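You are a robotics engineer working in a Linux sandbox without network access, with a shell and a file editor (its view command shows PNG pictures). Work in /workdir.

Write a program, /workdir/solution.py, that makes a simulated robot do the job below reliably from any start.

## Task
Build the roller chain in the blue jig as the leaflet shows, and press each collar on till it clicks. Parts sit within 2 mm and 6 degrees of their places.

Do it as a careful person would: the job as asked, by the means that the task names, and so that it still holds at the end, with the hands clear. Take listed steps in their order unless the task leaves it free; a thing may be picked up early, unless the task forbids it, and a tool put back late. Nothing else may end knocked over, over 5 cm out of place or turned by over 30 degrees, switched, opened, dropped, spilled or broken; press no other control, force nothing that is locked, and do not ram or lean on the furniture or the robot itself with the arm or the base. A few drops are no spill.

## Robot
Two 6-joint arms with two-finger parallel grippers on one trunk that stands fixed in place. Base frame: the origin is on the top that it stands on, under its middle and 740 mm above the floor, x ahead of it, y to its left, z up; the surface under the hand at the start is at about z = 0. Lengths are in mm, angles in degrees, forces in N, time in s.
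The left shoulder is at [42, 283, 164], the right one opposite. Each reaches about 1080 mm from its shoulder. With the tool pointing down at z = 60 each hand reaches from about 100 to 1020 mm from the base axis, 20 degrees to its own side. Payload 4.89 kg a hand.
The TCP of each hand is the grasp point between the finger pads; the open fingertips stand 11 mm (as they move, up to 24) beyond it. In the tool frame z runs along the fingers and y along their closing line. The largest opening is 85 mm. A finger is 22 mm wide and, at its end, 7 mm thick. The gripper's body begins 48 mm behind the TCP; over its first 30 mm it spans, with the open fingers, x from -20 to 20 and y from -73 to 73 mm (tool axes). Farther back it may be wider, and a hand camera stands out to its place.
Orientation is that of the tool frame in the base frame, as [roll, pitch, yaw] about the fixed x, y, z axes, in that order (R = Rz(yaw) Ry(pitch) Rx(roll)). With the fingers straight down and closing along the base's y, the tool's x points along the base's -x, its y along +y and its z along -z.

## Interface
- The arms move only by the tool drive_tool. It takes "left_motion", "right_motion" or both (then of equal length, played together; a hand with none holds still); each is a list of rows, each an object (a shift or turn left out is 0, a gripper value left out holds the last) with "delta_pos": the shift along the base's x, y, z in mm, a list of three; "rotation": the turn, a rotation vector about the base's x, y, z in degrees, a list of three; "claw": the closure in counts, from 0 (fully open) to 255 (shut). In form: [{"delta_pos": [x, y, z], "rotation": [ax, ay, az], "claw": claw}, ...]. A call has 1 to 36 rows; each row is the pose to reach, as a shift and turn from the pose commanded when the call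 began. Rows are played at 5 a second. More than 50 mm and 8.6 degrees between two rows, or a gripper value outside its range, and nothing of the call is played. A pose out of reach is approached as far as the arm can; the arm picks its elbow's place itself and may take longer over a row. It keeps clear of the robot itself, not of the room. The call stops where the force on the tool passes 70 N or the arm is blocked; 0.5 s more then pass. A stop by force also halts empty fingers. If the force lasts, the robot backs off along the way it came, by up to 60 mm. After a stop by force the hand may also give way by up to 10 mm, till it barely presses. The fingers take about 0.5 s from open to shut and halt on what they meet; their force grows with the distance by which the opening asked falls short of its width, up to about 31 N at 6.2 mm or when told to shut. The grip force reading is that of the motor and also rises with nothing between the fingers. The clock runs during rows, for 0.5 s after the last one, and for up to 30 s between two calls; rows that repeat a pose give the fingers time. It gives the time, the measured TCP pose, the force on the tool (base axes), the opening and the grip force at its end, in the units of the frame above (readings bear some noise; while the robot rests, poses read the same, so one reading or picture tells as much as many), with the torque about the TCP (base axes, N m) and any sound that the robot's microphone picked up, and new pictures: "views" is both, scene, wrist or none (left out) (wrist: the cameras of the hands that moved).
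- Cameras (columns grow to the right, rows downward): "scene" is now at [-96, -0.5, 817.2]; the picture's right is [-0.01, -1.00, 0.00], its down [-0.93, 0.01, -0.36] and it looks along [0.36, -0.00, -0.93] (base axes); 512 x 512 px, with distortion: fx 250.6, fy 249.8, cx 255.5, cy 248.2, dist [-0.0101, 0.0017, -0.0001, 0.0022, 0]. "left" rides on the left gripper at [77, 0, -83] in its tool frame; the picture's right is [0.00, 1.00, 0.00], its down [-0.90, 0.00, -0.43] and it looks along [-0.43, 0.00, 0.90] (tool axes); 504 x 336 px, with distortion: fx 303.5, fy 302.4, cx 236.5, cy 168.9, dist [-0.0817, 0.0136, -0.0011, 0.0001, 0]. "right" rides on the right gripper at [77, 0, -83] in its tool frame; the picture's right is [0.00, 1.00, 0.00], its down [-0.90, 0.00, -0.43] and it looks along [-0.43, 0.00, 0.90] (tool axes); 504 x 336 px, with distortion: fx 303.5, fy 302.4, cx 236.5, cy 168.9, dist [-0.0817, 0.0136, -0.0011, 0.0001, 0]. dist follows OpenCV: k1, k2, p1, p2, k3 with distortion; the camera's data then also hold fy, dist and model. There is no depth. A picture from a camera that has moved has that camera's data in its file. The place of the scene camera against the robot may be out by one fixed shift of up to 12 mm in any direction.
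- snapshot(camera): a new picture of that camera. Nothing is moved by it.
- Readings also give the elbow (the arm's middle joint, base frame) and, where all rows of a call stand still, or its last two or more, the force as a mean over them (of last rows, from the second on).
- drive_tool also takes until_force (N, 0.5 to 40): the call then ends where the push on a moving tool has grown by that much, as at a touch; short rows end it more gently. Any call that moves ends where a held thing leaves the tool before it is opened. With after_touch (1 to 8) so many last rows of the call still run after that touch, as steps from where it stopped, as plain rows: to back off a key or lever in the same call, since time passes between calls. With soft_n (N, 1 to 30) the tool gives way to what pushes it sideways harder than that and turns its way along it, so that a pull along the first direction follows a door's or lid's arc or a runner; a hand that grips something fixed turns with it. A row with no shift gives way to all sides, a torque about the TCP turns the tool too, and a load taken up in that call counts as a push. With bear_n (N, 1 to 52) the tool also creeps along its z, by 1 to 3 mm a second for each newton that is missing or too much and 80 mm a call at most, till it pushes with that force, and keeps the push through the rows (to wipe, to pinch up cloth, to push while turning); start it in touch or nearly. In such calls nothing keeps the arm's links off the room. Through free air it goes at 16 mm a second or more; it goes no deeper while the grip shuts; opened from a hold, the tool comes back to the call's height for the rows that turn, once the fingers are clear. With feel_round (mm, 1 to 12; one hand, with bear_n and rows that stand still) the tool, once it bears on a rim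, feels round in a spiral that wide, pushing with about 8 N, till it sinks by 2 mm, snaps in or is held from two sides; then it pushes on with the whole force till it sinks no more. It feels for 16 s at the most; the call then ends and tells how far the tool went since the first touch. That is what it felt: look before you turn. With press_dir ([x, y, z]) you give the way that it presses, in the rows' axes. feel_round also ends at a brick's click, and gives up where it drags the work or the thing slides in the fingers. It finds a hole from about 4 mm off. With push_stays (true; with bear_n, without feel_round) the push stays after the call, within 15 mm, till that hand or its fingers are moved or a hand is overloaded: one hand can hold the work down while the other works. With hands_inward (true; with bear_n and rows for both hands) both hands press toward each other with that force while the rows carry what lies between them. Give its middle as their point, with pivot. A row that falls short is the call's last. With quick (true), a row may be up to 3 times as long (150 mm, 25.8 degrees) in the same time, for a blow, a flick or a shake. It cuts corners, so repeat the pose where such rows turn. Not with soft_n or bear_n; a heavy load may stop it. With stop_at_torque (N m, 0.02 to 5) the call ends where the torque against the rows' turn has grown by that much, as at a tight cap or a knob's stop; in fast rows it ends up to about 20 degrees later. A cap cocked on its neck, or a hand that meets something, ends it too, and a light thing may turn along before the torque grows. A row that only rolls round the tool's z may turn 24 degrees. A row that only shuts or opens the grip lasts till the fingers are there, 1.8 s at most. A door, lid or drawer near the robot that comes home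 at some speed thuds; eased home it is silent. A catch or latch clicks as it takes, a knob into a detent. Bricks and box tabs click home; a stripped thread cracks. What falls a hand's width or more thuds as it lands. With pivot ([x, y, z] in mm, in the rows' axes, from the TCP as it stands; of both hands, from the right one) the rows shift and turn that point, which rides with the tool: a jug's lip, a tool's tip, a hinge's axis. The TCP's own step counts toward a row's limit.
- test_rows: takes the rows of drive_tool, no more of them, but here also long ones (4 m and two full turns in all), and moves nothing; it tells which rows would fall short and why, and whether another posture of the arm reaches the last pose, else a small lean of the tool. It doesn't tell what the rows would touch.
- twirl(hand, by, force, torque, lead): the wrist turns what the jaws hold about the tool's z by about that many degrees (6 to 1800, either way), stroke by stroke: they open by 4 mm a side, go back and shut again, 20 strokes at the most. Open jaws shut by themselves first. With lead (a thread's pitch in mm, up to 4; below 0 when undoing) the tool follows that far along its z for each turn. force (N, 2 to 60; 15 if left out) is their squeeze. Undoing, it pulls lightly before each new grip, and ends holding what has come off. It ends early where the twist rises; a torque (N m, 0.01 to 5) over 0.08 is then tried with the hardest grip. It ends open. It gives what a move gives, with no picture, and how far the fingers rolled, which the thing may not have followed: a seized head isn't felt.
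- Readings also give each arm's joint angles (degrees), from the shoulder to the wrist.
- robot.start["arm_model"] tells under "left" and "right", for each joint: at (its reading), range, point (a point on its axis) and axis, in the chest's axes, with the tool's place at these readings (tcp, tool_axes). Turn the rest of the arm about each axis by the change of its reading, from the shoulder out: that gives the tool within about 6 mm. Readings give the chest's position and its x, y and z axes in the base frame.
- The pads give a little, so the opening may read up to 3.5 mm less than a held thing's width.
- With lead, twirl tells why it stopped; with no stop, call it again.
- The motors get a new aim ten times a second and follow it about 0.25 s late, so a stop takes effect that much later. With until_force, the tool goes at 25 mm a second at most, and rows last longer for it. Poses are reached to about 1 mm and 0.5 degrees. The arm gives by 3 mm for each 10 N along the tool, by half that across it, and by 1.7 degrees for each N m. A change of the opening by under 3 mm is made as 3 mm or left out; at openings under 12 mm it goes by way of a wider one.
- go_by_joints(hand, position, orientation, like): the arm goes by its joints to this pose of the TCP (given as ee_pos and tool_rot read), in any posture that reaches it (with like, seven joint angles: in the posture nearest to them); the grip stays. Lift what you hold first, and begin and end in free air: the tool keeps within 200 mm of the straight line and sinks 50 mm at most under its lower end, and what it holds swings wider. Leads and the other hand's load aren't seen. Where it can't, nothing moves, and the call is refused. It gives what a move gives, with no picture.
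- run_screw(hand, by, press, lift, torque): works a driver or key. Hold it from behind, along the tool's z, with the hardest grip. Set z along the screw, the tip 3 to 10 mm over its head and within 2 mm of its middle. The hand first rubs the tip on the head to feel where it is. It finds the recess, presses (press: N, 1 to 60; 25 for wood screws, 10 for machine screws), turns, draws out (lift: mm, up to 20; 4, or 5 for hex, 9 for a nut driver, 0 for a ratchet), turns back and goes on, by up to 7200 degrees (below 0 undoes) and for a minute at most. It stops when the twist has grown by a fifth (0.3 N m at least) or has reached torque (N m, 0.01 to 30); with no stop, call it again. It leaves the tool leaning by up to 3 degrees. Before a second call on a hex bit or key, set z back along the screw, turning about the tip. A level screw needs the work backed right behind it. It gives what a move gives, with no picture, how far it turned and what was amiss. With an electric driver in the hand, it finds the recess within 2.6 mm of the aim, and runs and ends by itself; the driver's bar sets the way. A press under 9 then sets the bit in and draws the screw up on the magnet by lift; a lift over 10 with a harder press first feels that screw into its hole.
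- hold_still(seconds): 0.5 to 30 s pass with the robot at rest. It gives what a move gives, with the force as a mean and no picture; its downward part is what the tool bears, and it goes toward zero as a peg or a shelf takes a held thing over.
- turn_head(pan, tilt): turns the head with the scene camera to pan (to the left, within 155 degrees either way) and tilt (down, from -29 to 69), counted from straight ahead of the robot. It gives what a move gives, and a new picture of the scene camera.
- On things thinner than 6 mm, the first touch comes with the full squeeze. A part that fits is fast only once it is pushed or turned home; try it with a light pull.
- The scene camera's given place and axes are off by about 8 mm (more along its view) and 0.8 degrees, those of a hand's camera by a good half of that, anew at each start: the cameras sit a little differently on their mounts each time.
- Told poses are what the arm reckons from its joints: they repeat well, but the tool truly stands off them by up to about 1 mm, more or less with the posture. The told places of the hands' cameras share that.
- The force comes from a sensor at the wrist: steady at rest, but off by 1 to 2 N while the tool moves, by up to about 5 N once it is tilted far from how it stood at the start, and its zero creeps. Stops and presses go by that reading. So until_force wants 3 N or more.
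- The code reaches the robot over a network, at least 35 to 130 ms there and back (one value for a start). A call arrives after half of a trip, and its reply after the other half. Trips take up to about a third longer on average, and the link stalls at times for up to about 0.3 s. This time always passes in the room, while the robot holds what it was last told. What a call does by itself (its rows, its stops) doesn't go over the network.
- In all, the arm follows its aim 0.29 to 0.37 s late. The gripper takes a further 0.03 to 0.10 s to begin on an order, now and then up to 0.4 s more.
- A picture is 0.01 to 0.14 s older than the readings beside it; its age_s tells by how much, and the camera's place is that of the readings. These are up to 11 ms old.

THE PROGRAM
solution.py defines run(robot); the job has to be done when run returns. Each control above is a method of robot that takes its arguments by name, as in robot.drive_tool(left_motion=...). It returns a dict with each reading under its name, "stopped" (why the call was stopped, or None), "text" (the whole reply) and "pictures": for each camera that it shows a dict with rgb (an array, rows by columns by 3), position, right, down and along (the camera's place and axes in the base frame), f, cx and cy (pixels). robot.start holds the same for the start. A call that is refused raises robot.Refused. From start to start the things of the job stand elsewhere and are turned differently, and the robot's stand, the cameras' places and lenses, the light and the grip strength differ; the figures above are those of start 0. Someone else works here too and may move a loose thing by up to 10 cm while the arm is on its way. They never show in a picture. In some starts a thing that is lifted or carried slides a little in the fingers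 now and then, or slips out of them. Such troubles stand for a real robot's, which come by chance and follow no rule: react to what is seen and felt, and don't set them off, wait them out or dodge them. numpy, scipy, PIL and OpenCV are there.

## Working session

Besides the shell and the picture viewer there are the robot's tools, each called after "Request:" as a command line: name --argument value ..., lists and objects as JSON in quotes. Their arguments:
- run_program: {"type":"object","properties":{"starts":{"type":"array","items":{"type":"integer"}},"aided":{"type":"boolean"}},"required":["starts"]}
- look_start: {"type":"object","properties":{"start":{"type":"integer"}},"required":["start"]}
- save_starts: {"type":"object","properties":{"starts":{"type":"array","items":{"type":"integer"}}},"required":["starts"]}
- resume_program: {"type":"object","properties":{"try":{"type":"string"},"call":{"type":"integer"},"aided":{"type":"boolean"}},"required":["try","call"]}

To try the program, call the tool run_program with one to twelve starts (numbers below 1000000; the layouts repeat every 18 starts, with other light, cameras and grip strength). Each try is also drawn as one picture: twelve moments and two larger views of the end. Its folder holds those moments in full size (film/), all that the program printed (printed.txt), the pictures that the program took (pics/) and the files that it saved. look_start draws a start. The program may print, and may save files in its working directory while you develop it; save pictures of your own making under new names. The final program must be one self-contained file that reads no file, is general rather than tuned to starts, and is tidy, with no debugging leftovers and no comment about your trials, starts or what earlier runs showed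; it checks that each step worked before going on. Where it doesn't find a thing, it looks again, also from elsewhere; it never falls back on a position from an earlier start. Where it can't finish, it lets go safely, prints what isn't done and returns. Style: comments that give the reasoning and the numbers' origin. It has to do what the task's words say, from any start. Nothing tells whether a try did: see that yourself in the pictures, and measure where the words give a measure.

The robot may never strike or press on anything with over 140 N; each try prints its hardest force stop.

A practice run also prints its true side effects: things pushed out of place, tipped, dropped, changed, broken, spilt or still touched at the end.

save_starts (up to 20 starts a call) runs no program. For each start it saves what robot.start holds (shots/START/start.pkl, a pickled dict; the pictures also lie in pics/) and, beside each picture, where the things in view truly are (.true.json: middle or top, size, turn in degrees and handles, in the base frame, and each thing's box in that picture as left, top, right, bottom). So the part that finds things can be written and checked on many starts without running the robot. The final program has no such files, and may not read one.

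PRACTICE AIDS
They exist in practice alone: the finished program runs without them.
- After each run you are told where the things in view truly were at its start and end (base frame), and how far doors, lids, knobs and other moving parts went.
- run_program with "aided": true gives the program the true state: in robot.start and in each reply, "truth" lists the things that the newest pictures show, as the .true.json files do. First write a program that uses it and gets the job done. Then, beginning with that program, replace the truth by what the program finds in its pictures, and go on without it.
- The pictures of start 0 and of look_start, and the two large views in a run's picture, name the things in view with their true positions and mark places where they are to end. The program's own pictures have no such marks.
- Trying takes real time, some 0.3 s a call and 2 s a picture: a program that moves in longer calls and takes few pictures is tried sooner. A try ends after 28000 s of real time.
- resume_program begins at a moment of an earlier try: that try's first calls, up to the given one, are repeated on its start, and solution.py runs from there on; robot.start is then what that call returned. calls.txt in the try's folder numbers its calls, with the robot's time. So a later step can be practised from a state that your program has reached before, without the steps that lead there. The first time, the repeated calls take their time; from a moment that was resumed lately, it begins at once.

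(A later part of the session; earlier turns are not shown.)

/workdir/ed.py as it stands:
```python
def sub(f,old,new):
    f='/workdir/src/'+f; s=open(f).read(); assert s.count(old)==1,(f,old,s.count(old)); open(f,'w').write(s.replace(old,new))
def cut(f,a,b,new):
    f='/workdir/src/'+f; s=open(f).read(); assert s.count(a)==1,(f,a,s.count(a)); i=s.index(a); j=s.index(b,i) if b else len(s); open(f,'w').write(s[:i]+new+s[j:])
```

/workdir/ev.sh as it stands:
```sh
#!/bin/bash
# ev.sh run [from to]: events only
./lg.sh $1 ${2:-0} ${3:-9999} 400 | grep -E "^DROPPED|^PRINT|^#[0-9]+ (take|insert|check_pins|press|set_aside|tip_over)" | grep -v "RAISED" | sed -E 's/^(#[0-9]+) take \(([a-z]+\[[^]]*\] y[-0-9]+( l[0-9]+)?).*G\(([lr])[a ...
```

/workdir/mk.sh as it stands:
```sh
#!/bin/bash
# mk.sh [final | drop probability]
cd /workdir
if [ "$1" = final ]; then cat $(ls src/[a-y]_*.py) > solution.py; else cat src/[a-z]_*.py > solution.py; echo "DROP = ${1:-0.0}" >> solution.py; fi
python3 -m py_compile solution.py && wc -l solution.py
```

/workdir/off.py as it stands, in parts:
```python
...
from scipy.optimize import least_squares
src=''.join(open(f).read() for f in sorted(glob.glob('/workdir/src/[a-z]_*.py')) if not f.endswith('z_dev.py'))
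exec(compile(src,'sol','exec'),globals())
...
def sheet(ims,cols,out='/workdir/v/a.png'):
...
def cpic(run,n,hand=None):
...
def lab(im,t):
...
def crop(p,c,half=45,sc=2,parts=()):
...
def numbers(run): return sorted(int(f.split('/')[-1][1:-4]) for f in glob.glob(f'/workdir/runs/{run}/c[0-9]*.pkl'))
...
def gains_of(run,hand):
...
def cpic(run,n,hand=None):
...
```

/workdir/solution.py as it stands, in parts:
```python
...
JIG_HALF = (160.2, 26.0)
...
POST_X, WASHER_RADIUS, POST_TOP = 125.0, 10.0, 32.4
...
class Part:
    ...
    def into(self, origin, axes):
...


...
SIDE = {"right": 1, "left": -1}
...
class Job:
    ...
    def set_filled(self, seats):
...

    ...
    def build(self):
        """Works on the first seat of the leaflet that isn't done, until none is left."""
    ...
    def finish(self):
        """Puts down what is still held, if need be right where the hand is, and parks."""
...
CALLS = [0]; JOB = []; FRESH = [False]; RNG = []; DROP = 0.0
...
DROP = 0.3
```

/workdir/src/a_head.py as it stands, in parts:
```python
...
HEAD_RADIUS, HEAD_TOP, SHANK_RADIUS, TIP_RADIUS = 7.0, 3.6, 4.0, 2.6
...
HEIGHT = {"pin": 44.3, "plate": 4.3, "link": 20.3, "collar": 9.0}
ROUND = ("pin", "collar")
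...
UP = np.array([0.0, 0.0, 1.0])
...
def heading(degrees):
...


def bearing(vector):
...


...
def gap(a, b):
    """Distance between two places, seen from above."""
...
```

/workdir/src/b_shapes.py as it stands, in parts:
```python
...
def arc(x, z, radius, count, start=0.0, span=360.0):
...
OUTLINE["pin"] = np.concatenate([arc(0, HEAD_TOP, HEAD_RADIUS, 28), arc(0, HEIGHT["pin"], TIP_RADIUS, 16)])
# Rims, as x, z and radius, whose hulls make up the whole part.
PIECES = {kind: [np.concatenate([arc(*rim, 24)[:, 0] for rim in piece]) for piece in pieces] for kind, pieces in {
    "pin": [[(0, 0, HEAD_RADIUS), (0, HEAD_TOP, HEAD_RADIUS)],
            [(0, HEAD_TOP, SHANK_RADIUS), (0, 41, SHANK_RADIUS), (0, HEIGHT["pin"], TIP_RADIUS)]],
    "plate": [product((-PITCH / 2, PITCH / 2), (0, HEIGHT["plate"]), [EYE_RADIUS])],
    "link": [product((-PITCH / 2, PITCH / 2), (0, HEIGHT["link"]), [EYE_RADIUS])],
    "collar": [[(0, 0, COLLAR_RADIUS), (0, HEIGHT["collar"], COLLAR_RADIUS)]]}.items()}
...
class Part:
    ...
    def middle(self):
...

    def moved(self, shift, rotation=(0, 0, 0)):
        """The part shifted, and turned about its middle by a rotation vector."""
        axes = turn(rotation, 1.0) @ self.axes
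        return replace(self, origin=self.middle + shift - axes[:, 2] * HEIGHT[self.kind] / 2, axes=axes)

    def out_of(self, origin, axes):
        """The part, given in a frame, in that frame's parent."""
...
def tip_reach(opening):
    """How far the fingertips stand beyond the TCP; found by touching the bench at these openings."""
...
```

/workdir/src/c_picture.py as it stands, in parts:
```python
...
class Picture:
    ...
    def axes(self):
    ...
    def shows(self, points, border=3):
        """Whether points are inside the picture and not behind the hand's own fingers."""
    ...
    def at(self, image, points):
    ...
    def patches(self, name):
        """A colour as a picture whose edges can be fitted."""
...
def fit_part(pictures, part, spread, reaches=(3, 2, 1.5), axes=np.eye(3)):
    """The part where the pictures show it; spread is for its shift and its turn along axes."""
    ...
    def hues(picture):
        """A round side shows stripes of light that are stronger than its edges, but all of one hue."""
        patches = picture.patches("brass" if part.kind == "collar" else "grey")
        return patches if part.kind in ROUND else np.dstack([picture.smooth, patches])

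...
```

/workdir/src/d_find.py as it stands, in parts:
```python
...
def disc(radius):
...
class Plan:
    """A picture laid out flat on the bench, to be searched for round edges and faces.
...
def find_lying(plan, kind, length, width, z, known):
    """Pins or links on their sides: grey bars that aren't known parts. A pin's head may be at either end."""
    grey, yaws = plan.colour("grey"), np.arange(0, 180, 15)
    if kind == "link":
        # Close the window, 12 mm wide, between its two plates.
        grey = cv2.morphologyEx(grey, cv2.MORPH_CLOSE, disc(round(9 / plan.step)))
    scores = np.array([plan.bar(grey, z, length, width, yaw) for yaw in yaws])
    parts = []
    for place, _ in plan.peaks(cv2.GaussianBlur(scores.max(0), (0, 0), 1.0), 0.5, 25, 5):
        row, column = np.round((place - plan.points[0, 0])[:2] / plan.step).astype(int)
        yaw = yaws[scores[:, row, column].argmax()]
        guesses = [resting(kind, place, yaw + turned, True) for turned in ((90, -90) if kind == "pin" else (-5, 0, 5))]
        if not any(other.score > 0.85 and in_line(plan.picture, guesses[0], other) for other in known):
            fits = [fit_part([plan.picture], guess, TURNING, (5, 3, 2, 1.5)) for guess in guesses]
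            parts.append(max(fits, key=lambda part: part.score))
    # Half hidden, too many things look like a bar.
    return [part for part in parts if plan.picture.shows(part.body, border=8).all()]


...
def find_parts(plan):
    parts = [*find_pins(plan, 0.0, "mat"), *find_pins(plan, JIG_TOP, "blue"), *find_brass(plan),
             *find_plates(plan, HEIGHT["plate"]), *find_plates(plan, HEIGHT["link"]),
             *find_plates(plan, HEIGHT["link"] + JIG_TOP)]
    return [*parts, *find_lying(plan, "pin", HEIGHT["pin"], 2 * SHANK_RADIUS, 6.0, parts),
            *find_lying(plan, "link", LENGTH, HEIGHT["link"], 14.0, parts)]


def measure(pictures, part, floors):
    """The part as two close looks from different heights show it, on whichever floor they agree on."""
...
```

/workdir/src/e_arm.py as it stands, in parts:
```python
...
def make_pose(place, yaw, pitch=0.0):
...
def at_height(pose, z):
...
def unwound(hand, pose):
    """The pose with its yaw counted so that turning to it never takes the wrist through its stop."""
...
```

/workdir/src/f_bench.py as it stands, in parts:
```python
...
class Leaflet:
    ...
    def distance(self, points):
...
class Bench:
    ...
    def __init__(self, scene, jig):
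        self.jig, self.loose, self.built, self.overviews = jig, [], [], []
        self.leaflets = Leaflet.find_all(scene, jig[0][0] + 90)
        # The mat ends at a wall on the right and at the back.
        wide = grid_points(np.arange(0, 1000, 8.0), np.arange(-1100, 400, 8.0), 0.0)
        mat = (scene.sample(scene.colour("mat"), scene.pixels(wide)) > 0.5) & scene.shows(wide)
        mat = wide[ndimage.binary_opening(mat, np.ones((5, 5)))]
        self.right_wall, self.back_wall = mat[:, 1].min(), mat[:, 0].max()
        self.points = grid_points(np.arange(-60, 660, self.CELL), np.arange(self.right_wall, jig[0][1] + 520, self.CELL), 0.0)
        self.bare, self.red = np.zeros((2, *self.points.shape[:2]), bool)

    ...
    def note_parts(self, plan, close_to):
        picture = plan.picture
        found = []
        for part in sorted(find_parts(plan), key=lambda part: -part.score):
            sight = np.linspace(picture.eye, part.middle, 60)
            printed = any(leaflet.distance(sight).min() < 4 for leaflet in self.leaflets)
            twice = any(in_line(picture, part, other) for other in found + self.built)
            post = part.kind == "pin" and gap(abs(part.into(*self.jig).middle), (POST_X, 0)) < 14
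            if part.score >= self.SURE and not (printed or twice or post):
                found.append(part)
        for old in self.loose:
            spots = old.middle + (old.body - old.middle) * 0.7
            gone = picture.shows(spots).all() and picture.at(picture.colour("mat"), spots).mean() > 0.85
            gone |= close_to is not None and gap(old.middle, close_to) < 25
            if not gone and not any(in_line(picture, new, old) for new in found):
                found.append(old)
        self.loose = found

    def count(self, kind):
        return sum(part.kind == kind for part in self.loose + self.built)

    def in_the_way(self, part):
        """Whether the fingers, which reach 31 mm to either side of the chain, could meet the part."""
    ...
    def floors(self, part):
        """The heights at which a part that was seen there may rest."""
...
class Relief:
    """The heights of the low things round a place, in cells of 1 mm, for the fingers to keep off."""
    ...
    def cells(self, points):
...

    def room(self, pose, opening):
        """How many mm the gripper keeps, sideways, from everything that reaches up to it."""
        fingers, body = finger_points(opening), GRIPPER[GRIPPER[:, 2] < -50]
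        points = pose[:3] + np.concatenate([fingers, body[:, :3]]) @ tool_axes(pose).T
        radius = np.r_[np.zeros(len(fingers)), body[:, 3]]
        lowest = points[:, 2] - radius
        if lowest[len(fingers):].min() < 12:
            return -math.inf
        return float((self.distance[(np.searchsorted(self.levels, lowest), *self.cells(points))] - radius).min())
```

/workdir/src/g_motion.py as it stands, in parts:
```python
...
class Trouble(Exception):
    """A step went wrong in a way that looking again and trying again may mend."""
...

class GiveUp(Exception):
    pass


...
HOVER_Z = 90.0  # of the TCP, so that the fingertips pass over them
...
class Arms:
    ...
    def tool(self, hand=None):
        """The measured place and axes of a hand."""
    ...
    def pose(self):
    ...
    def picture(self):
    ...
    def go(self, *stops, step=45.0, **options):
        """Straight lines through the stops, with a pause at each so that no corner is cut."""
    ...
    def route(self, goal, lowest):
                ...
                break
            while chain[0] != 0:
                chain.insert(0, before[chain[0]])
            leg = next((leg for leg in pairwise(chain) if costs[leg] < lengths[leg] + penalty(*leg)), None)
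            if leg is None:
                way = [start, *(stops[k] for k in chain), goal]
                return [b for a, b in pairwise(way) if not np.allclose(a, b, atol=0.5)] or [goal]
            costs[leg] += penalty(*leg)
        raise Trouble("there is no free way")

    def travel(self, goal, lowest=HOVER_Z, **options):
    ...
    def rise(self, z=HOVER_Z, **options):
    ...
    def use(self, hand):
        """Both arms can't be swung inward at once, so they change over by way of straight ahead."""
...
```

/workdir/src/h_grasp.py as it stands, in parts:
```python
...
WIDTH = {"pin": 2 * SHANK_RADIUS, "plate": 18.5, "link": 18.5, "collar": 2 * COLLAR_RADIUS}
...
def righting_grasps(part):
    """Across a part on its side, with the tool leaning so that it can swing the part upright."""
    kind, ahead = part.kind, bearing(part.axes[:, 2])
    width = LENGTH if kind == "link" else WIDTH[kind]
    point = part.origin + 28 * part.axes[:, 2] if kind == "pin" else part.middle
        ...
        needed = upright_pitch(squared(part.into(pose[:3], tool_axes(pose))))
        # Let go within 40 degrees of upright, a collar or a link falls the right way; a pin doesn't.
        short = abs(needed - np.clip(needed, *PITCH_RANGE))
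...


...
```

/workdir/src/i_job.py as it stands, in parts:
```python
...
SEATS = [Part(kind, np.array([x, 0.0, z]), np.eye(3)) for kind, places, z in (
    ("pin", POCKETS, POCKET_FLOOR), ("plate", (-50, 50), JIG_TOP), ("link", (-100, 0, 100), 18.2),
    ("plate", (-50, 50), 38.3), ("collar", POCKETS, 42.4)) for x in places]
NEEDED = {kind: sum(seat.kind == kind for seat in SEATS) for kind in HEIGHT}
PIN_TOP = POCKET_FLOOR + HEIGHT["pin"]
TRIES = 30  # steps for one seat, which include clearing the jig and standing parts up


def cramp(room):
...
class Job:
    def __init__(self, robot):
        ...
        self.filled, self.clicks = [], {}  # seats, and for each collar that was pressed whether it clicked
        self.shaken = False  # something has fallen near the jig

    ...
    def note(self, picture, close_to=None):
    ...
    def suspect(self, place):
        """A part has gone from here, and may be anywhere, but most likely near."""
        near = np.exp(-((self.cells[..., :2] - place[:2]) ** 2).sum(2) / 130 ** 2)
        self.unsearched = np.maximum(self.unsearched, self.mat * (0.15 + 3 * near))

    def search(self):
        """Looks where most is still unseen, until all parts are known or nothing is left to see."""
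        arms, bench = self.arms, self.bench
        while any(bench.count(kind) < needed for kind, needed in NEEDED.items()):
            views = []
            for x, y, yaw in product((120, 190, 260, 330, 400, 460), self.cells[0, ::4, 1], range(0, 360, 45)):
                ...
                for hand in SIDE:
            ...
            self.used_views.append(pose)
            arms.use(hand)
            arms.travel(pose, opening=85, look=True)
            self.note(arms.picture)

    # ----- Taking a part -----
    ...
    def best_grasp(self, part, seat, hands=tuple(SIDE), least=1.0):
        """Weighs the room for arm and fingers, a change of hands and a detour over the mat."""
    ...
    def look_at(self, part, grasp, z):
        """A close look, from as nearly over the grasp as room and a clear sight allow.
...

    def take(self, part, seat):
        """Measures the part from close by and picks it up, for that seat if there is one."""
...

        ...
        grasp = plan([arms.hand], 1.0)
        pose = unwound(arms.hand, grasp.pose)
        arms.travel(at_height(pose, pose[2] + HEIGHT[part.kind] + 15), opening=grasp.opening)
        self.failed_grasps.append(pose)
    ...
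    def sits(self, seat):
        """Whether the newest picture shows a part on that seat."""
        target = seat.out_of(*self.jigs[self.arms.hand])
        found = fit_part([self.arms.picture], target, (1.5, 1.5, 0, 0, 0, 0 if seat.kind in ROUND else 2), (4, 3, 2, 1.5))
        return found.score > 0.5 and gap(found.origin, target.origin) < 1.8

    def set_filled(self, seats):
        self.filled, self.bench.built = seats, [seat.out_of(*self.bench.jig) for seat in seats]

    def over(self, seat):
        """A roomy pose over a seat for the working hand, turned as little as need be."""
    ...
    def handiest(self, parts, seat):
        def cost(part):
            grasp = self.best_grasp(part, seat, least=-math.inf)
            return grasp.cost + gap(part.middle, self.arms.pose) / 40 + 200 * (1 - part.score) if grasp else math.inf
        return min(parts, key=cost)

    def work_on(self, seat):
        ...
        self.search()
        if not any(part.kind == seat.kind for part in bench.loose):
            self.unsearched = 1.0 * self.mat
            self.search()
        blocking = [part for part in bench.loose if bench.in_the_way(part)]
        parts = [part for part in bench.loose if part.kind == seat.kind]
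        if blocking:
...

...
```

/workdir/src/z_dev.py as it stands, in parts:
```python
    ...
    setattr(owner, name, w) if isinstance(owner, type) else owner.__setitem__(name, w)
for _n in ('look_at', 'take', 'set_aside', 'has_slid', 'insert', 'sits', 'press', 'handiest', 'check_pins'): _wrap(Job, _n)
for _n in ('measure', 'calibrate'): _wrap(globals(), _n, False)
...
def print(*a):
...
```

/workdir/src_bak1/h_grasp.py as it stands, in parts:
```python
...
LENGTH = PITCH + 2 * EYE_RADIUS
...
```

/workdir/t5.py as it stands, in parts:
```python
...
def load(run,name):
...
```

View /workdir/v/a.png

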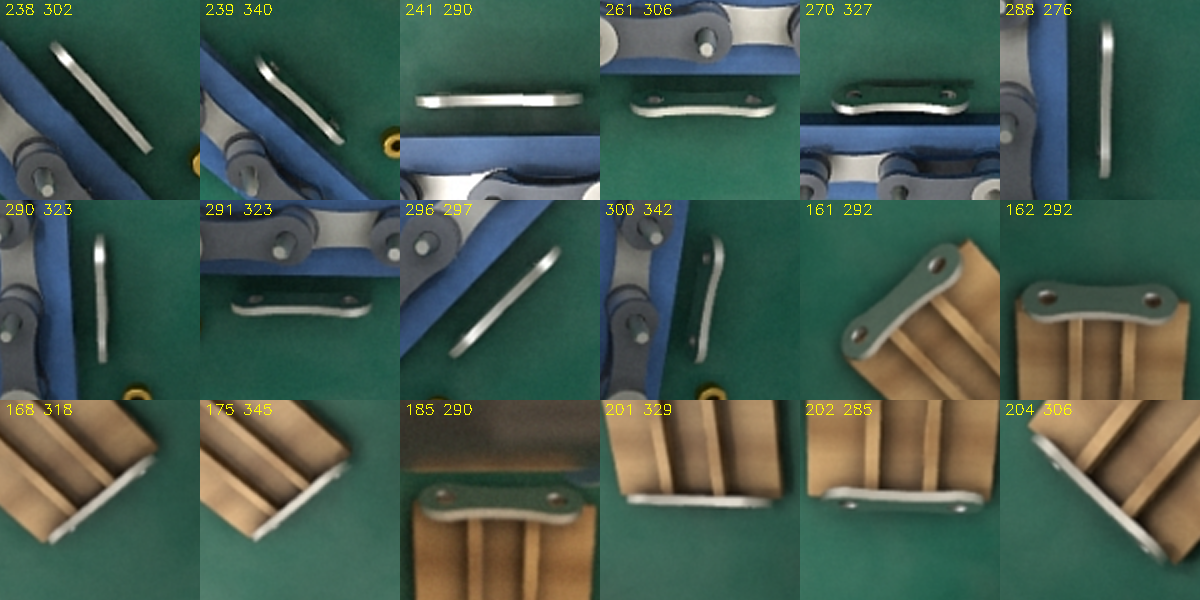

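```bash
cd /workdir; cat b0.txt; cat > e.py <<'E'
from ed import *
# --- shapes
sub('b_shapes.py','''# Rims, as x, z and radius''','''# Points on a part's upper face, clear of its edges, and the colour that they show.
FACE = {"pin": arc(0, HEAD_TOP, 5.6, 24)[:, 0], "collar": arc(0, HEIGHT["collar"], 6.5, 24)[:, 0],
        **{kind: np.linspace((-15, 0, HEIGHT[kind]), (15, 0, HEIGHT[kind]), 12) for kind in ("plate", "link")}}
COLOUR = {kind: "brass" if kind == "collar" else "grey" for kind in HEIGHT}
# Rims, as x, z and radius''')
sub('b_shapes.py','''    def moved(self, shift''','''    def meets(self, points, margin):
        """Whether any of the points is within that margin of the box round the part."""
        local, body = (points - self.origin) @ self.axes, np.concatenate(PIECES[self.kind])
        return bool(((local > body.min(0) - margin) & (local < body.max(0) + margin)).all(1).any())

    def moved(self, shift''')
sub('c_picture.py','picture.patches("brass" if part.kind == "collar" else "grey")','picture.patches(COLOUR[part.kind])')
# --- finding
sub('d_find.py','''    """Pins or links on their sides: grey bars that aren't known parts. A pin's head may be at either end."""''',
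'''    """Steel parts on their sides: grey bars that aren't known parts. A pin's head may be at either end."""''')
sub('d_find.py','''disc(round(9 / plan.step)))
''','''disc(round(9 / plan.step)))
    elif kind == "plate":
        # Only its upper edge shows, which is too thin for these steps of yaw.
        grey = cv2.dilate(grey, disc(round((width - HEIGHT[kind]) / 2 / plan.step)))
''')
sub('d_find.py','''            *find_lying(plan, "link", LENGTH, HEIGHT["link"], 14.0, parts)]''','''            *find_lying(plan, "link", LENGTH, HEIGHT["link"], 14.0, parts),
            *find_lying(plan, "plate", LENGTH + 3, 10.0, 21.0, parts)]''')
# --- bench
sub('f_bench.py','''        self.jig, self.loose, self.built, self.overviews = jig, [], [], []
''','''        self.jig, self.overviews = jig, []
        self.loose, self.built, self.refuted = [], [], []  # the last weren't there on a close look
''')
sub('f_bench.py','''np.linspace(picture.eye, part.middle, 60)''','''np.linspace(picture.eye, part.middle, 120)''')
sub('f_bench.py','''            post = part.kind''','''            # The chain's bright rims look like bars.
            twice |= part.lying and any(other.meets(sight, 2) for other in self.built)
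            post = part.kind''')
sub('f_bench.py','''    def count(self, kind):
        return sum(part.kind == kind for part in self.loose + self.built)
''','''    def doubt(self, part):
        return sum(other.kind == part.kind and gap(other.middle, part.middle) < 30 for other in self.refuted)

    def trusted(self):
        """The loose parts, without what has twice turned out to be something else."""
        return [part for part in self.loose if self.doubt(part) < 2]
''')
sub('f_bench.py','''    def room(self, pose, opening):''','''    def clearance(self, points, z):
        """How far points are, sideways, from everything that reaches up to z."""
        return self.distance[(np.searchsorted(self.levels, z), *self.cells(points))]

    def room(self, pose, opening):''')
sub('f_bench.py','''        return float((self.distance[(np.searchsorted(self.levels, lowest), *self.cells(points))] - radius).min())''','''        return float((self.clearance(points, lowest) - radius).min())''')
# --- grasps
sub('h_grasp.py','''    width = LENGTH if kind == "link" else WIDTH[kind]''','''    width = WIDTH[kind] if kind in ROUND else LENGTH''')
sub('h_grasp.py','''a collar or a link falls the right way; a pin doesn't.''','''any part but a pin falls the right way.''')
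# --- job
sub('i_job.py','''TRIES = 30  # steps for one seat, which include clearing the jig and standing parts up
''','''TRIES = 30  # steps for one seat, which include clearing the jig and standing parts up
LOOKS = 110  # searching views for one seat: enough to go over the whole mat twice
''')
sub('i_job.py','''        self.shaken = False  # something''','''        self.looks_left = LOOKS
        self.shaken = False  # something''')
sub('i_job.py','''        """A part has gone from here, and may be anywhere, but most likely near."""''','''        """A part has gone from here, and is most likely near."""''')
sub('i_job.py','self.mat * (0.15 + 3 * near))','self.mat * 3 * near)')
sub('i_job.py','''        while any(bench.count(kind) < needed for kind, needed in NEEDED.items()):
''','''        while self.looks_left and NEEDED - Counter(part.kind for part in bench.trusted() + bench.built):
''')
sub('i_job.py','''NEEDED = {kind: sum(seat.kind == kind for seat in SEATS) for kind in HEIGHT}''','''NEEDED = Counter(seat.kind for seat in SEATS)''')
sub('i_job.py','''            arms.use(hand)
            arms.travel(pose, opening=85, look=True)
            self.note(arms.picture)
''','''            self.looks_left -= 1
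            with suppress(NoWay):
                arms.use(hand)
                arms.travel(pose, opening=85, look=True)
                self.note(arms.picture)
''')
sub('g_motion.py','''class GiveUp(Exception):''','''class NoWay(Trouble):
    pass


class GiveUp(Exception):''')
sub('g_motion.py','raise Trouble("there is no free way")','raise NoWay("there is no free way")')
sub('i_job.py','''        self.filled, self.bench.built = seats, [seat.out_of(*self.bench.jig) for seat in seats]
''','''        self.filled, self.bench.built = seats, [seat.out_of(*self.bench.jig) for seat in seats]
        self.looks_left = LOOKS
''')
cut('i_job.py','''        target = seat.out_of(*self.jigs[self.arms.hand])
''','''    def set_filled''','''        picture, target = self.arms.picture, seat.out_of(*self.jigs[self.arms.hand])
        found = fit_part([picture], target, (1.5, 1.5, 0, 0, 0, 0 if seat.kind in ROUND else 2), (4, 3, 2, 1.5))
        # An empty pocket or a bare pin has round edges too, but not the part's colour.
        colour = picture.at(picture.colour(COLOUR[seat.kind]), found.origin + FACE[seat.kind] @ found.axes.T)
        return found.score > 0.58 and colour.mean() > 0.5 and gap(found.origin, target.origin) < 2.2

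''')
cut('i_job.py','''    def take(self, part, seat):''','''        pose = unwound(arms.hand, grasp.pose)
        arms.travel(at_height(pose, pose[2] + HEIGHT''','''    def examine(self, part, seat):
        """The part as measured from close by."""
        bench = self.bench

        def plan():
            # What hasn't been seen from close by counts as an obstacle, so the fingers' room is no bar yet.
            grasp = self.best_grasp(part, seat, least=-math.inf)
            if grasp is None:
                bench.refuted.append(part)
                raise Trouble(f"the {part.kind} is out of reach")
            return grasp

        earlier = list(self.failed_views)
        far, found = self.look_at(part, plan(), 190)
        if found:
            part = found
            near, found = self.look_at(part, plan(), HOVER_Z)
            bench.loose = [other for other in bench.loose if other is not found]
            found = measure([far, near], found or part, bench.floors(part))
        if not found or found.score < 0.55:
            bench.refuted.append(part)
            self.suspect(part.middle)
            raise Trouble(f"the {part.kind} isn't where it was")
        self.failed_views = earlier
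        bench.loose.append(found)
        return found

    def drag(self, part):
        """Frees a part that can't be gripped: the shut fingertips bear on it and draw it toward free mat."""
        arms, relief, body = self.arms, Relief(self.bench, part.middle, part), part.body
        height = body[np.linalg.norm(body[:, :2] - part.middle[:2], axis=1) < 26, 2].max() + tip_reach(0)

        def cost(start, shift):
            steps = np.linspace(0 * shift, shift, 5)
            fingers = sum(max(0.0, 4 - relief.room(start + (*step, 0, 0) - (0, 0, 2, 0, 0), 0)) for step in steps)
            bumps = sum(np.mean(relief.clearance(body + step, part.floor + 2) < 1) for step in steps[1:])
            space = relief.clearance(body + shift, 1).clip(0, 20)
            # A plate on its edge topples if it is drawn sideways.
            endways = abs(part.axes[:, 0] @ shift) * (part.kind == "plate" and part.lying)
            return 3 * fingers + 60 * bumps - space.min() - space.mean() + endways + np.linalg.norm(shift) / 10

        starts = [unwound(arms.hand, make_pose((*part.middle[:2], height), yaw)) for yaw in range(0, 360, 30)]
        starts = [start for start in starts if min(arms.room(arms.hand, at_height(start, z)) for z in (height, 90)) > 4]
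        shifts = [length * heading(way) for length, way in product((25, 45), range(0, 360, 30))]
        ways = sorted(product(starts, shifts), key=lambda way: cost(*way))
        start, shift = next((way for way in ways if arms.room(arms.hand, way[0] + (*way[1], 0, 0)) > 4), (None, None))
        if start is None:
            raise Trouble(f"there is no room to take the {part.kind}")
        self.failed_grasps = [pose for pose in self.failed_grasps if gap(pose, part.middle) > 60]
        arms.travel(at_height(start, height + 10), opening=0)
        if arms.go(at_height(start, height - 14), step=2.5, touch=4) and arms.tool()[0][2] < height + 4:
            # Aimed 1 mm deeper than it stands, the arm goes on bearing with about 3 N more.
            arms.go(arms.pose + (*(shift - UP), 0, 0), step=4, touch=15)
        arms.rise()
        self.bench.loose.remove(part)
        self.bench.loose.append(part.moved(shift / 2))

    def take(self, part, seat):
        """Picks the part up, for that seat if there is one."""
        arms, bench = self.arms, self.bench
        part = self.examine(part, seat)
        grasp = self.best_grasp(part, seat, [arms.hand])
        if grasp is None or sum(gap(pose, part.middle) < 40 for pose in self.failed_grasps) >= 3:
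            self.drag(part)
            raise Trouble(f"the {part.kind} had to be drawn free")
''')
sub('i_job.py','''            return grasp.cost + gap(part.middle, self.arms.pose) / 40 + 200 * (1 - part.score) if grasp else math.inf
''','''            unsure = 200 * (1 - part.score) + 100 * self.bench.doubt(part)
            return grasp.cost + gap(part.middle, self.arms.pose) / 40 + unsure if grasp else math.inf
''')
sub('i_job.py','''        if not any(part.kind == seat.kind for part in bench.loose):
            self.unsearched = 1.0 * self.mat
            self.search()
        blocking = [part for part in bench.loose if bench.in_the_way(part)]
''','''        if not any(part.kind == seat.kind for part in bench.trusted()):
            self.unsearched = 1.0 * self.mat
            self.search()
        wanted = {other.kind for other in SEATS if other not in self.filled}
        blocking = [part for part in bench.trusted() if part.kind in wanted and bench.in_the_way(part)]
''')
sub('z_dev.py',"'look_at', 'take',","'look_at', 'take', 'drag',")
E
python3 e.py && ./mk.sh && cat > t33.py <<'E'
from off import *
ims=[]
for run,c,n0 in (('017_start61',(307,-16,12),235),('015_start40',(135,-289,11),159)):
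    k=0
    for n in [n for n in numbers(run) if n>n0][:60]:
        p,L=cpic(run,n)
        if p.tool is None or not p.shows(np.array([c],float)+[(0,0,0),(30,0,0),(0,30,0),(-30,0,0),(0,-30,0)],10).all(): continue
        if np.linalg.norm(p.eye-c)>345: continue
        F=[q for q in find_lying(Plan(p),'plate',LENGTH+3,10.,21.,[])]
        print(n,[(q.middle.round(1).tolist(),round(bearing(q.axes[:,0])),round(q.score,2)) for q in F])
        ims.append(lab(crop(p,c,50,2,F),f'{n} {np.linalg.norm(p.eye-c):.0f}')); k+=1
        if k==10: break
sheet(ims,6)
E
python3 t33.py
```

```text
1907 solution.py
238 [([308.3, -15.1, 11.9], 90, 1.0)]
239 [([308.3, -14.4, 11.9], 90, 0.92)]
241 [([308.2, -14.8, 11.9], 90, 1.0)]
261 [([237.0, -36.7, 11.9], 90, 0.59), ([307.7, -15.1, 11.9], 90, 0.96), ([491.7, 273.3, 11.9], 33, 0.42)]
270 [([308.5, -15.2, 11.9], 90, 0.97)]
288 [([307.9, -16.2, 11.9], 90, 0.95)]
290 [([307.7, -15.9, 11.9], 90, 1.0)]
291 [([237.1, -35.8, 11.9], 90, 0.55), ([307.9, -16.4, 11.9], 90, 0.99), ([428.7, 324.0, 11.9], 1, 0.53)]
296 [([307.7, -16.2, 11.9], 90, 0.99)]
300 [([307.6, -16.3, 11.9], 90, 0.98), ([237.3, -31.7, 11.9], 90, 0.56)]
161 []
162 [([228.9, -51.6, 11.9], 90, 0.64)]
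168 [([140.2, -294.0, 11.9], 87, 0.88)]
175 [([140.2, -293.6, 11.9], 87, 0.86)]
185 [([232.4, -48.3, 11.9], 90, 0.76), ([139.9, -288.3, 11.9], 88, 0.82)]
201 [([140.1, -293.7, 11.9], 87, 0.89)]
202 [([139.9, -288.8, 11.9], 89, 0.79)]
204 [([139.7, -293.4, 11.9], 87, 0.87)]
```

```bash
cd /workdir; cat b0.txt; pkill -f t29.py; cat > e.py <<'E'
from ed import *
sub('f_bench.py','''            post = part.kind == "pin" and gap(abs(part.into(*self.jig).middle), (POST_X, 0)) < 14
            if part.score >= self.SURE and not (printed or twice or post):''','''            on_jig = abs(part.into(*self.jig).middle)
            post = part.kind == "pin" and gap(on_jig, (POST_X, 0)) < 14
            label = part.kind == "plate" and part.lying and gap(on_jig, (0, JIG_HALF[1])) < 16
            if part.score >= self.SURE and not (printed or twice or post or label):''')
E
python3 e.py; (OMP_NUM_THREADS=1 OPENBLAS_NUM_THREADS=1 nohup python3 t29.py b1.pkl 8 1 > b1.txt 2>&1 &)
cat > res.py <<'E'
# res.py RUN N [drop]: dev solution that goes on from the saved state sN of RUN
import sys,gzip,pickle,base64,subprocess
from off import *
run,n=sys.argv[1],int(sys.argv[2])
S=pickle.load(gzip.open(f'runs/{run}/s{n:03d}.pkl.gz'))
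for h,c in S[2]['arms'][2]['cameras'].items():
    if 'gains' not in c[2]: c[2]['gains'],c[2]['tint']=gains_of(run,h)
subprocess.run(['./mk.sh',*sys.argv[3:4]])
blob=base64.b64encode(gzip.compress(pickle.dumps(S))).decode()
open('solution.py','a').write('''
BLOB="%s"
def _run(robot):
    import base64,gzip
    def un(o):
        if type(o) is tuple and len(o)==3 and isinstance(o[0],str) and o[0]=='__obj__':
            x=object.__new__(globals()[o[1]]); x.__dict__.update(un(o[2])); return x
        if isinstance(o,dict): return {k:un(v) for k,v in o.items()}
        if type(o) in (list,tuple): return type(o)(un(v) for v in o)
        return o
    old=un(pickle.loads(gzip.decompress(base64.b64decode(BLOB)))); job=Job(robot); CALLS[0]=%d
    arms=job.arms; arms.hand=old.arms.hand; arms.cameras=old.arms.cameras
    job.bench=arms.bench=old.bench; job.bench.refuted=[]
    for k in ('cells','mat','unsearched','jigs'): setattr(job,k,getattr(old,k))
    same=lambda a:next(s for s in SEATS if np.allclose(s.origin,a.origin))
    job.set_filled([same(s) for s in old.filled])
    job.clicks={s:True for s in job.filled if s.kind=='collar'}
    arms.rise(220,opening=85,look=True); job.bench.overviews=[arms.picture]*1
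    for l in job.bench.leaflets: l.refine=lambda pictures:None
    job.suspect(arms.pose); job.note(arms.picture)
    STOP=len(job.filled)+%d
    if STOP<15:
        for s in SEATS[STOP:]: 
            if s.kind=='collar': job.clicks[s]=True
        del SEATS[STOP:]
    try: job.build()
    except (GiveUp,Trouble) as reason: print(f"Not done: {reason}.")
    job.finish(); print(len(job.filled),'in')
def dump(): pass
''' % (blob,n,int(sys.argv[4]) if len(sys.argv)>4 else 1))
E
ls runs/017_start61/s2*.gz runs/015_start40/s*.gz | head -8 | tr '\n' ' '; ls runs/017_start65/s*.gz runs/017_start71/s*.gz | tr '\n' ' '; ./ev.sh 017_start65 | tail -8; ./ev.sh 017_start71 | tail -12; sed -n '234,238p' runs/017_start61/calls.txt | cut -c1-150; python3 res.py 017_start61 236; ls -la solution.py
```

```text
runs/015_start40/s151.pkl.gz runs/015_start40/s159.pkl.gz runs/017_start61/s225.pkl.gz runs/017_start61/s236.pkl.gz runs/017_start61/s288.pkl.gz runs/017_start65/s033.pkl.gz runs/017_start65/s037.pkl.gz runs/017_start65/s082.pkl.gz runs/017_start65/s103.pkl.gz runs/017_start65/s133.pkl.gz runs/017_start65/s138.pkl.gz runs/017_start65/s139.pkl.gz runs/017_start65/s140.pkl.gz runs/017_start65/s141.pkl.gz runs/017_start65/s142.pkl.gz runs/017_start65/s143.pkl.gz runs/017_start65/s144.pkl.gz runs/017_start65/s145.pkl.gz runs/017_start65/s146.pkl.gz runs/017_start65/s147.pkl.gz runs/017_start65/s148.pkl.gz runs/017_start65/s149.pkl.gz runs/017_start65/s150.pkl.gz runs/017_start65/s151.pkl.gz runs/017_start65/s152.pkl.gz runs/017_start65/s153.pkl.gz runs/017_start65/s154.pkl.gz runs/017_start65/s155.pkl.gz runs/017_start65/s156.pkl.gz runs/017_start65/s157.pkl.gz runs/017_start65/s158.pkl.gz runs/017_start65/s159.pkl.gz runs/017_start65/s160.pkl.gz runs/017_start65/s161.pkl.gz runs/017_start65/s162.pkl.gz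 runs/017_start65/s163.pkl.gz runs/017_start65/s164.pkl.gz runs/017_start71/s086.pkl.gz runs/017_start71/s090.pkl.gz runs/017_start71/s093.pkl.gz runs/017_start71/s096.pkl.gz runs/017_start71/s103.pkl.gz runs/017_start71/s106.pkl.gz runs/017_start71/s113.pkl.gz runs/017_start71/s116.pkl.gz runs/017_start71/s119.pkl.gz runs/017_start71/s122.pkl.gz runs/017_start71/s125.pkl.gz runs/017_start71/s128.pkl.gz runs/017_start71/s131.pkl.gz runs/017_start71/s134.pkl.gz runs/017_start71/s137.pkl.gz runs/017_start71/s140.pkl.gz runs/017_start71/s143.pkl.gz runs/017_start71/s146.pkl.gz runs/017_start71/s149.pkl.gz runs/017_start71/s152.pkl.gz runs/017_start71/s155.pkl.gz runs/017_start71/s158.pkl.gz runs/017_start71/s161.pkl.gz runs/017_start71/s164.pkl.gz runs/017_start71/s167.pkl.gz runs/017_start71/s170.pkl.gz runs/017_start71/s173.pkl.gz runs/017_start71/s176.pkl.gz runs/017_start71/s179.pkl.gz runs/017_start71/s182.pkl.gz #125 IN pin 25
#131 take pin[200.1, -198.3, 5.5] y-86 l95 l 2.6, -35 o19.0 c90 rough
DROPPED pin [([265, -215, 32], 117, 0), ([192, -219, 6], -36, 95)]
  ! the part slipped out of the fingers.
#138 check_pins
     27   ! there is no room to take the pin.
PRINT Not done: a pin couldn't be put in.
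PRINT 3 of 15 parts are in, and 0 of 4 collars clicked.
#73 take pin[162, -63.8, 22.2] y-0 l 0, 0 o24.0 c0 E
#79 IN pin 75
#84 take plate[300, -266.6, 18.2] y-70 l 290.4, -0 o31 c0 E
DROPPED plate [([267, -213, 16], -53, 16)]
  ! the part slipped out of the fingers.
      3   ! there is no room to take the plate.
  ! the fingers closed to 0 mm, not 18.
  ! there is no room to take the plate.
  ! the fingers closed to 0 mm, not 24.
     23   ! there is no room to take the plate.
PRINT Not done: a plate couldn't be put in.
PRINT 4 of 15 parts are in, and 0 of 4 collars clicked.
234 664.2 s drive_tool
235 665.5 s drive_tool
236 666.9 s drive_tool
237 668.2 s drive_tool
238 670.7 s drive_tool
1909 solution.py
-rw-r--r-- 1 agent agent 710168 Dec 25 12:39 solution.py
```

```bash
cd /workdir; python3 - <<'E'
s=open('res.py').read()
a=s.index("run,n=sys.argv[1]"); b=s.index("blob=base64")
s=s[:a]+'''ALL=[]
for arg in sys.argv[3:]:
    run,n=arg.split(':'); n=int(n)
    S=pickle.load(gzip.open(f'runs/{run}/s{n:03d}.pkl.gz'))
    for h,c in S[2]['arms'][2]['cameras'].items():
        if 'gains' not in c[2]: c[2]['gains'],c[2]['tint']=gains_of(run,h)
    ALL.append((n,S))
S=ALL
subprocess.run(['./mk.sh',sys.argv[1]])
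'''+s[b:]
s=s.replace("old=un(pickle.loads(gzip.decompress(base64.b64decode(BLOB)))); job=Job(robot); CALLS[0]=%d",
"CALLS[0],old=min(un(pickle.loads(gzip.decompress(base64.b64decode(BLOB)))),key=lambda a:sum(np.linalg.norm(a[1].arms.tool(h)[0]-robot.start[h+'_ee_pos']) for h in SIDE)); job=Job(robot)")
s=s.replace("(blob,n,int(sys.argv[4]) if len(sys.argv)>4 else 1))","(blob,int(sys.argv[2])))").replace("# res.py RUN N [drop]","# res.py DROP SEATS RUN:N ...")
open('res.py','w').write(s)
E
python3 res.py 0 1 017_start61:236 015_start40:159 017_start65:133 017_start71:86; ls -la solution.py
```

```text
1909 solution.py
-rw-r--r-- 1 agent agent 2553932 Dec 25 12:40 solution.py
```

Request:
resume_program --try "017_start71" --call 86 --aided true

```text
start 71: the program crashed; ended at 258 s after 0 calls; force stops 0; side effects: none; picture: runs/018_start71/film.png
truly, at the start (base frame, mm): chain pin middle [423.0, 179.0, 22.0], turned -98.0 degrees; outer plate middle [217.0, -297.0, 18.0], turned -70.0 degrees; chain pin middle [176.0, 151.0, 22.0], turned 109.0 degrees; outer plate middle [259.0, -282.0, 18.0], turned -70.0 degrees; chain pin middle [162.0, -64.0, 22.0], turned -90.0 degrees; outer plate middle [300.0, -267.0, 18.0], turned -70.0 degrees; chain pin middle [393.0, -39.0, 22.0], turned 8.0 degrees; outer plate middle [341.0, -251.0, 18.0], turned -70.0 degrees; roller link middle [99.0, 172.0, 10.0], turned 58.0 degrees; roller link middle [358.0, -129.0, 10.0], turned -59.0 degrees; roller link middle [407.0, -406.0, 10.0], turned -18.0 degrees; collar middle [304.0, -5.0, 8.0], turned 87.0 degrees; collar middle [298.0, 239.0, 17.0], turned 113.0 degrees; collar middle [154.0, -6.0, 5.0], turned 11.0 degrees; collar middle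 [243.0, 219.0, 17.0], turned -104.0 degrees; leaflet middle [552.0, -65.0, 133.0], turned -93.0 degrees
truly, at the end (base frame, mm): chain pin middle [265.0, -115.0, 32.0], turned -83.0 degrees; outer plate middle [217.0, -297.0, 18.0], turned -70.0 degrees; chain pin middle [265.0, -15.0, 32.0], turned 109.0 degrees; outer plate middle [259.0, -282.0, 18.0], turned -70.0 degrees; chain pin middle [265.0, 35.0, 32.0], turned -90.0 degrees; outer plate middle [267.0, -213.0, 16.0], turned -53.0 degrees; chain pin middle [265.0, -65.0, 32.0], turned 8.0 degrees; outer plate middle [341.0, -251.0, 18.0], turned -70.0 degrees; roller link middle [99.0, 172.0, 10.0], turned 58.0 degrees; roller link middle [358.0, -129.0, 10.0], turned -59.0 degrees; roller link middle [407.0, -406.0, 10.0], turned -18.0 degrees; collar middle [298.0, 239.0, 17.0], turned 113.0 degrees; collar middle [154.0, -6.0, 5.0], turned 11.0 degrees; collar middle [243.0, 219.0, 17.0], turned -104.0 degrees; plate rest middle [279.0, -274.0, 8.0], turned -70.0 degrees; leaflet middle [552.0, -65.0, 133.0], turned -93.0 degrees
Traceback (most recent call last):
  File "solution.py", line 1902, in run
    RNG.append(np.random.default_rng(int(robot.start['pictures']['scene']['rgb'].sum())))
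                                         ~~~~~~~~~~~~~~~~~~~~~~~^^^^^^^^^
KeyError: 'scene'
```

Request:
resume_program --try "017_start65" --call 133 --aided true

```text
start 65: the program crashed; ended at 410 s after 0 calls; force stops 0; side effects: none; picture: runs/019_start65/film.png
truly, at the start (base frame, mm): outer plate middle [244.0, -561.0, 18.0], turned -71.0 degrees; outer plate middle [286.0, -546.0, 18.0], turned -71.0 degrees; outer plate middle [327.0, -532.0, 18.0], turned -71.0 degrees; chain pin middle [498.0, 12.0, 22.0], turned 93.0 degrees; outer plate middle [369.0, -517.0, 18.0], turned -71.0 degrees; roller link middle [365.0, -224.0, 10.0], turned -161.0 degrees; roller link middle [44.0, -132.0, 10.0], turned -142.0 degrees; roller link middle [170.0, -356.0, 10.0], turned -90.0 degrees; white pin board middle [315.0, 5.0, 9.0], turned -90.0 degrees; leaflet middle [556.0, -291.0, 133.0], turned -86.0 degrees; sanding pad middle [375.0, 185.0, 13.0]; plate rest middle [306.0, -539.0, 8.0], turned -71.0 degrees; dish middle [268.0, 190.0, 8.0], turned -90.0 degrees; leaflet middle [629.0, 320.0, 133.0], turned -90.0 degrees; case lid middle [375.0, 305.0, 17.0], turned -90.0 degrees
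truly, at the end (base frame, mm): chain pin middle [265.0, -315.0, 32.0], turned -41.0 degrees; outer plate middle [244.0, -561.0, 18.0], turned -71.0 degrees; chain pin middle [265.0, -215.0, 32.0], turned 117.0 degrees; outer plate middle [286.0, -546.0, 18.0], turned -71.0 degrees; chain pin middle [192.0, -219.0, 6.0], turned -36.0 degrees; outer plate middle [327.0, -532.0, 18.0], turned -71.0 degrees; chain pin middle [265.0, -265.0, 32.0], turned 108.0 degrees; outer plate middle [369.0, -517.0, 18.0], turned -71.0 degrees; roller link middle [365.0, -224.0, 10.0], turned -161.0 degrees; roller link middle [44.0, -132.0, 10.0], turned -142.0 degrees; roller link middle [170.0, -356.0, 10.0], turned -90.0 degrees; collar middle [148.0, -147.0, 5.0], turned 68.0 degrees; collar middle [174.0, -211.0, 5.0], turned 110.0 degrees; collar middle [356.0, -308.0, 5.0], turned -140.0 degrees; white pin board middle [315.0, 5.0, 9.0], turned -90.0 degrees; leaflet middle [556.0, -291.0, 133.0], turned -86.0 degrees
Traceback (most recent call last):
  File "solution.py", line 1902, in run
    RNG.append(np.random.default_rng(int(robot.start['pictures']['scene']['rgb'].sum())))
                                         ~~~~~~~~~~~~~~~~~~~~~~~^^^^^^^^^
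KeyError: 'scene'
```

```bash
cd /workdir; python3 - <<'E'
from ed import *
sub('z_dev.py',"int(robot.start['pictures']['scene']['rgb'].sum())","int(1000 * np.abs(robot.start['left_ee_pos']).sum())")
E
python3 res.py 0 1 017_start61:236 015_start40:159 017_start65:133 017_start71:86; cat b1.txt
```

```text
1909 solution.py
[(('collar', 'false', ''), 1), (('collar', 'hit', ''), 280), (('collar', 'hit', 'odd'), 17), (('collar', 'miss', ''), 3), (('link', 'false', ''), 3), (('link', 'hit', ''), 81), (('link', 'hit', 'odd'), 1), (('link', 'miss', ''), 8), (('pin', 'false', 'odd'), 1), (('pin', 'hit', ''), 75), (('pin', 'hit', 'odd'), 8), (('pin', 'miss', ''), 7), (('pin', 'miss', 'odd'), 5), (('plate', 'false', 'odd'), 7), (('plate', 'hit', ''), 83), (('plate', 'hit', 'odd'), 20), (('plate', 'miss', ''), 6), (('plate', 'miss', 'odd'), 2)]
```

Request:
resume_program --try "017_start71" --call 86 --aided true

```text
start 71: the program ran to its end; ended at 334 s after 30 calls; force stops 0; side effects: none; picture: runs/020_start71/film.png
truly, at the start (base frame, mm): chain pin middle [423.0, 179.0, 22.0], turned -98.0 degrees; outer plate middle [217.0, -297.0, 18.0], turned -70.0 degrees; chain pin middle [176.0, 151.0, 22.0], turned 109.0 degrees; outer plate middle [259.0, -282.0, 18.0], turned -70.0 degrees; chain pin middle [162.0, -64.0, 22.0], turned -90.0 degrees; outer plate middle [300.0, -267.0, 18.0], turned -70.0 degrees; chain pin middle [393.0, -39.0, 22.0], turned 8.0 degrees; outer plate middle [341.0, -251.0, 18.0], turned -70.0 degrees; roller link middle [99.0, 172.0, 10.0], turned 58.0 degrees; roller link middle [358.0, -129.0, 10.0], turned -59.0 degrees; roller link middle [407.0, -406.0, 10.0], turned -18.0 degrees; collar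 middle [304.0, -5.0, 8.0], turned 87.0 degrees; collar middle [298.0, 239.0, 17.0], turned 113.0 degrees; collar middle [154.0, -6.0, 5.0], turned 11.0 degrees; collar middle [243.0, 219.0, 17.0], turned -104.0 degrees; leaflet middle [552.0, -65.0, 133.0], turned -93.0 degrees
truly, at the end (base frame, mm): chain pin middle [265.0, -115.0, 32.0], turned -83.0 degrees; outer plate middle [217.0, -297.0, 18.0], turned -70.0 degrees; chain pin middle [265.0, -15.0, 32.0], turned 109.0 degrees; outer plate middle [259.0, -282.0, 18.0], turned -70.0 degrees; chain pin middle [265.0, 35.0, 32.0], turned -90.0 degrees; outer plate middle [264.0, -90.0, 16.0], turned -90.0 degrees; chain pin middle [265.0, -65.0, 32.0], turned 10.0 degrees; outer plate middle [341.0, -251.0, 18.0], turned -70.0 degrees; roller link middle [99.0, 172.0, 10.0], turned 58.0 degrees; roller link middle [358.0, -129.0, 10.0], turned -59.0 degrees; roller link middle [407.0, -406.0, 10.0], turned -18.0 degrees; collar middle [389.0, 29.0, 5.0], turned -117.0 degrees; collar middle [298.0, 239.0, 17.0], turned 113.0 degrees; collar middle [154.0, -6.0, 5.0], turned 11.0 degrees; collar middle [243.0, 219.0, 17.0], turned -104.0 degrees
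Traceback (most recent call last):
  File "solution.py", line 1903, in run
    try: _run(Spy(robot))
         ~~~~^^^^^^^^^^^^
  File "solution.py", line 1937, in _run
    job.finish(); print(len(job.filled),'in')
                  ~~~~~^^^^^^^^^^^^^^^^^^^^^^
  File "solution.py", line 1899, in print
    if 'Trying' not in a[0]: _print(f'#{CALLS[0]}', *a)
       ^^^^^^^^^^^^^^^^^^^^
TypeError: argument of type 'int' is not iterable

time 334.0 calls 116
```

Request:
resume_program --try "017_start65" --call 133 --aided true

```text
start 65: the program ran to its end; ended at 1230 s after 189 calls; force stops 0; side effects: none; picture: runs/021_start65/film.png
truly, at the start (base frame, mm): outer plate middle [244.0, -561.0, 18.0], turned -71.0 degrees; outer plate middle [286.0, -546.0, 18.0], turned -71.0 degrees; outer plate middle [327.0, -532.0, 18.0], turned -71.0 degrees; chain pin middle [498.0, 12.0, 22.0], turned 93.0 degrees; outer plate middle [369.0, -517.0, 18.0], turned -71.0 degrees; roller link middle [365.0, -224.0, 10.0], turned -161.0 degrees; roller link middle [44.0, -132.0, 10.0], turned -142.0 degrees; roller link middle [170.0, -356.0, 10.0], turned -90.0 degrees; white pin board middle [315.0, 5.0, 9.0], turned -90.0 degrees; leaflet middle [556.0, -291.0, 133.0], turned -86.0 degrees; sanding pad middle [375.0, 185.0, 13.0]; plate rest middle [306.0, -539.0, 8.0], turned -71.0 degrees; dish middle [268.0, 190.0, 8.0], turned -90.0 degrees; leaflet middle [629.0, 320.0, 133.0], turned -90.0 degrees; case lid middle [375.0, 305.0, 17.0], turned -90.0 degrees
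truly, at the end (base frame, mm): outer plate middle [244.0, -561.0, 18.0], turned -71.0 degrees; chain pin middle [265.0, -215.0, 32.0], turned 117.0 degrees; outer plate middle [286.0, -546.0, 18.0], turned -71.0 degrees; chain pin middle [192.0, -219.0, 6.0], turned -36.0 degrees; outer plate middle [327.0, -532.0, 18.0], turned -71.0 degrees; chain pin middle [265.0, -265.0, 32.0], turned 108.0 degrees; outer plate middle [369.0, -517.0, 18.0], turned -71.0 degrees; roller link middle [365.0, -224.0, 10.0], turned -161.0 degrees; roller link middle [44.0, -132.0, 10.0], turned -142.0 degrees; roller link middle [170.0, -356.0, 10.0], turned -90.0 degrees; collar middle [148.0, -147.0, 5.0], turned 68.0 degrees; collar middle [174.0, -211.0, 5.0], turned 110.0 degrees; collar middle [356.0, -308.0, 5.0], turned -140.0 degrees
#320 Not done: a pin couldn't be put in.
Traceback (most recent call last):
  File "solution.py", line 1903, in run
    try: _run(Spy(robot))
         ~~~~^^^^^^^^^^^^
  File "solution.py", line 1937, in _run
    job.finish(); print(len(job.filled),'in')
                  ~~~~~^^^^^^^^^^^^^^^^^^^^^^
  File "solution.py", line 1899, in print
    if 'Trying' not in a[0]: _print(f'#{CALLS[0]}', *a)
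       ^^^^^^^^^^^^^^^^^^^^
TypeError: argument of type 'int' is not iterable

time 1230.1 calls 322
```

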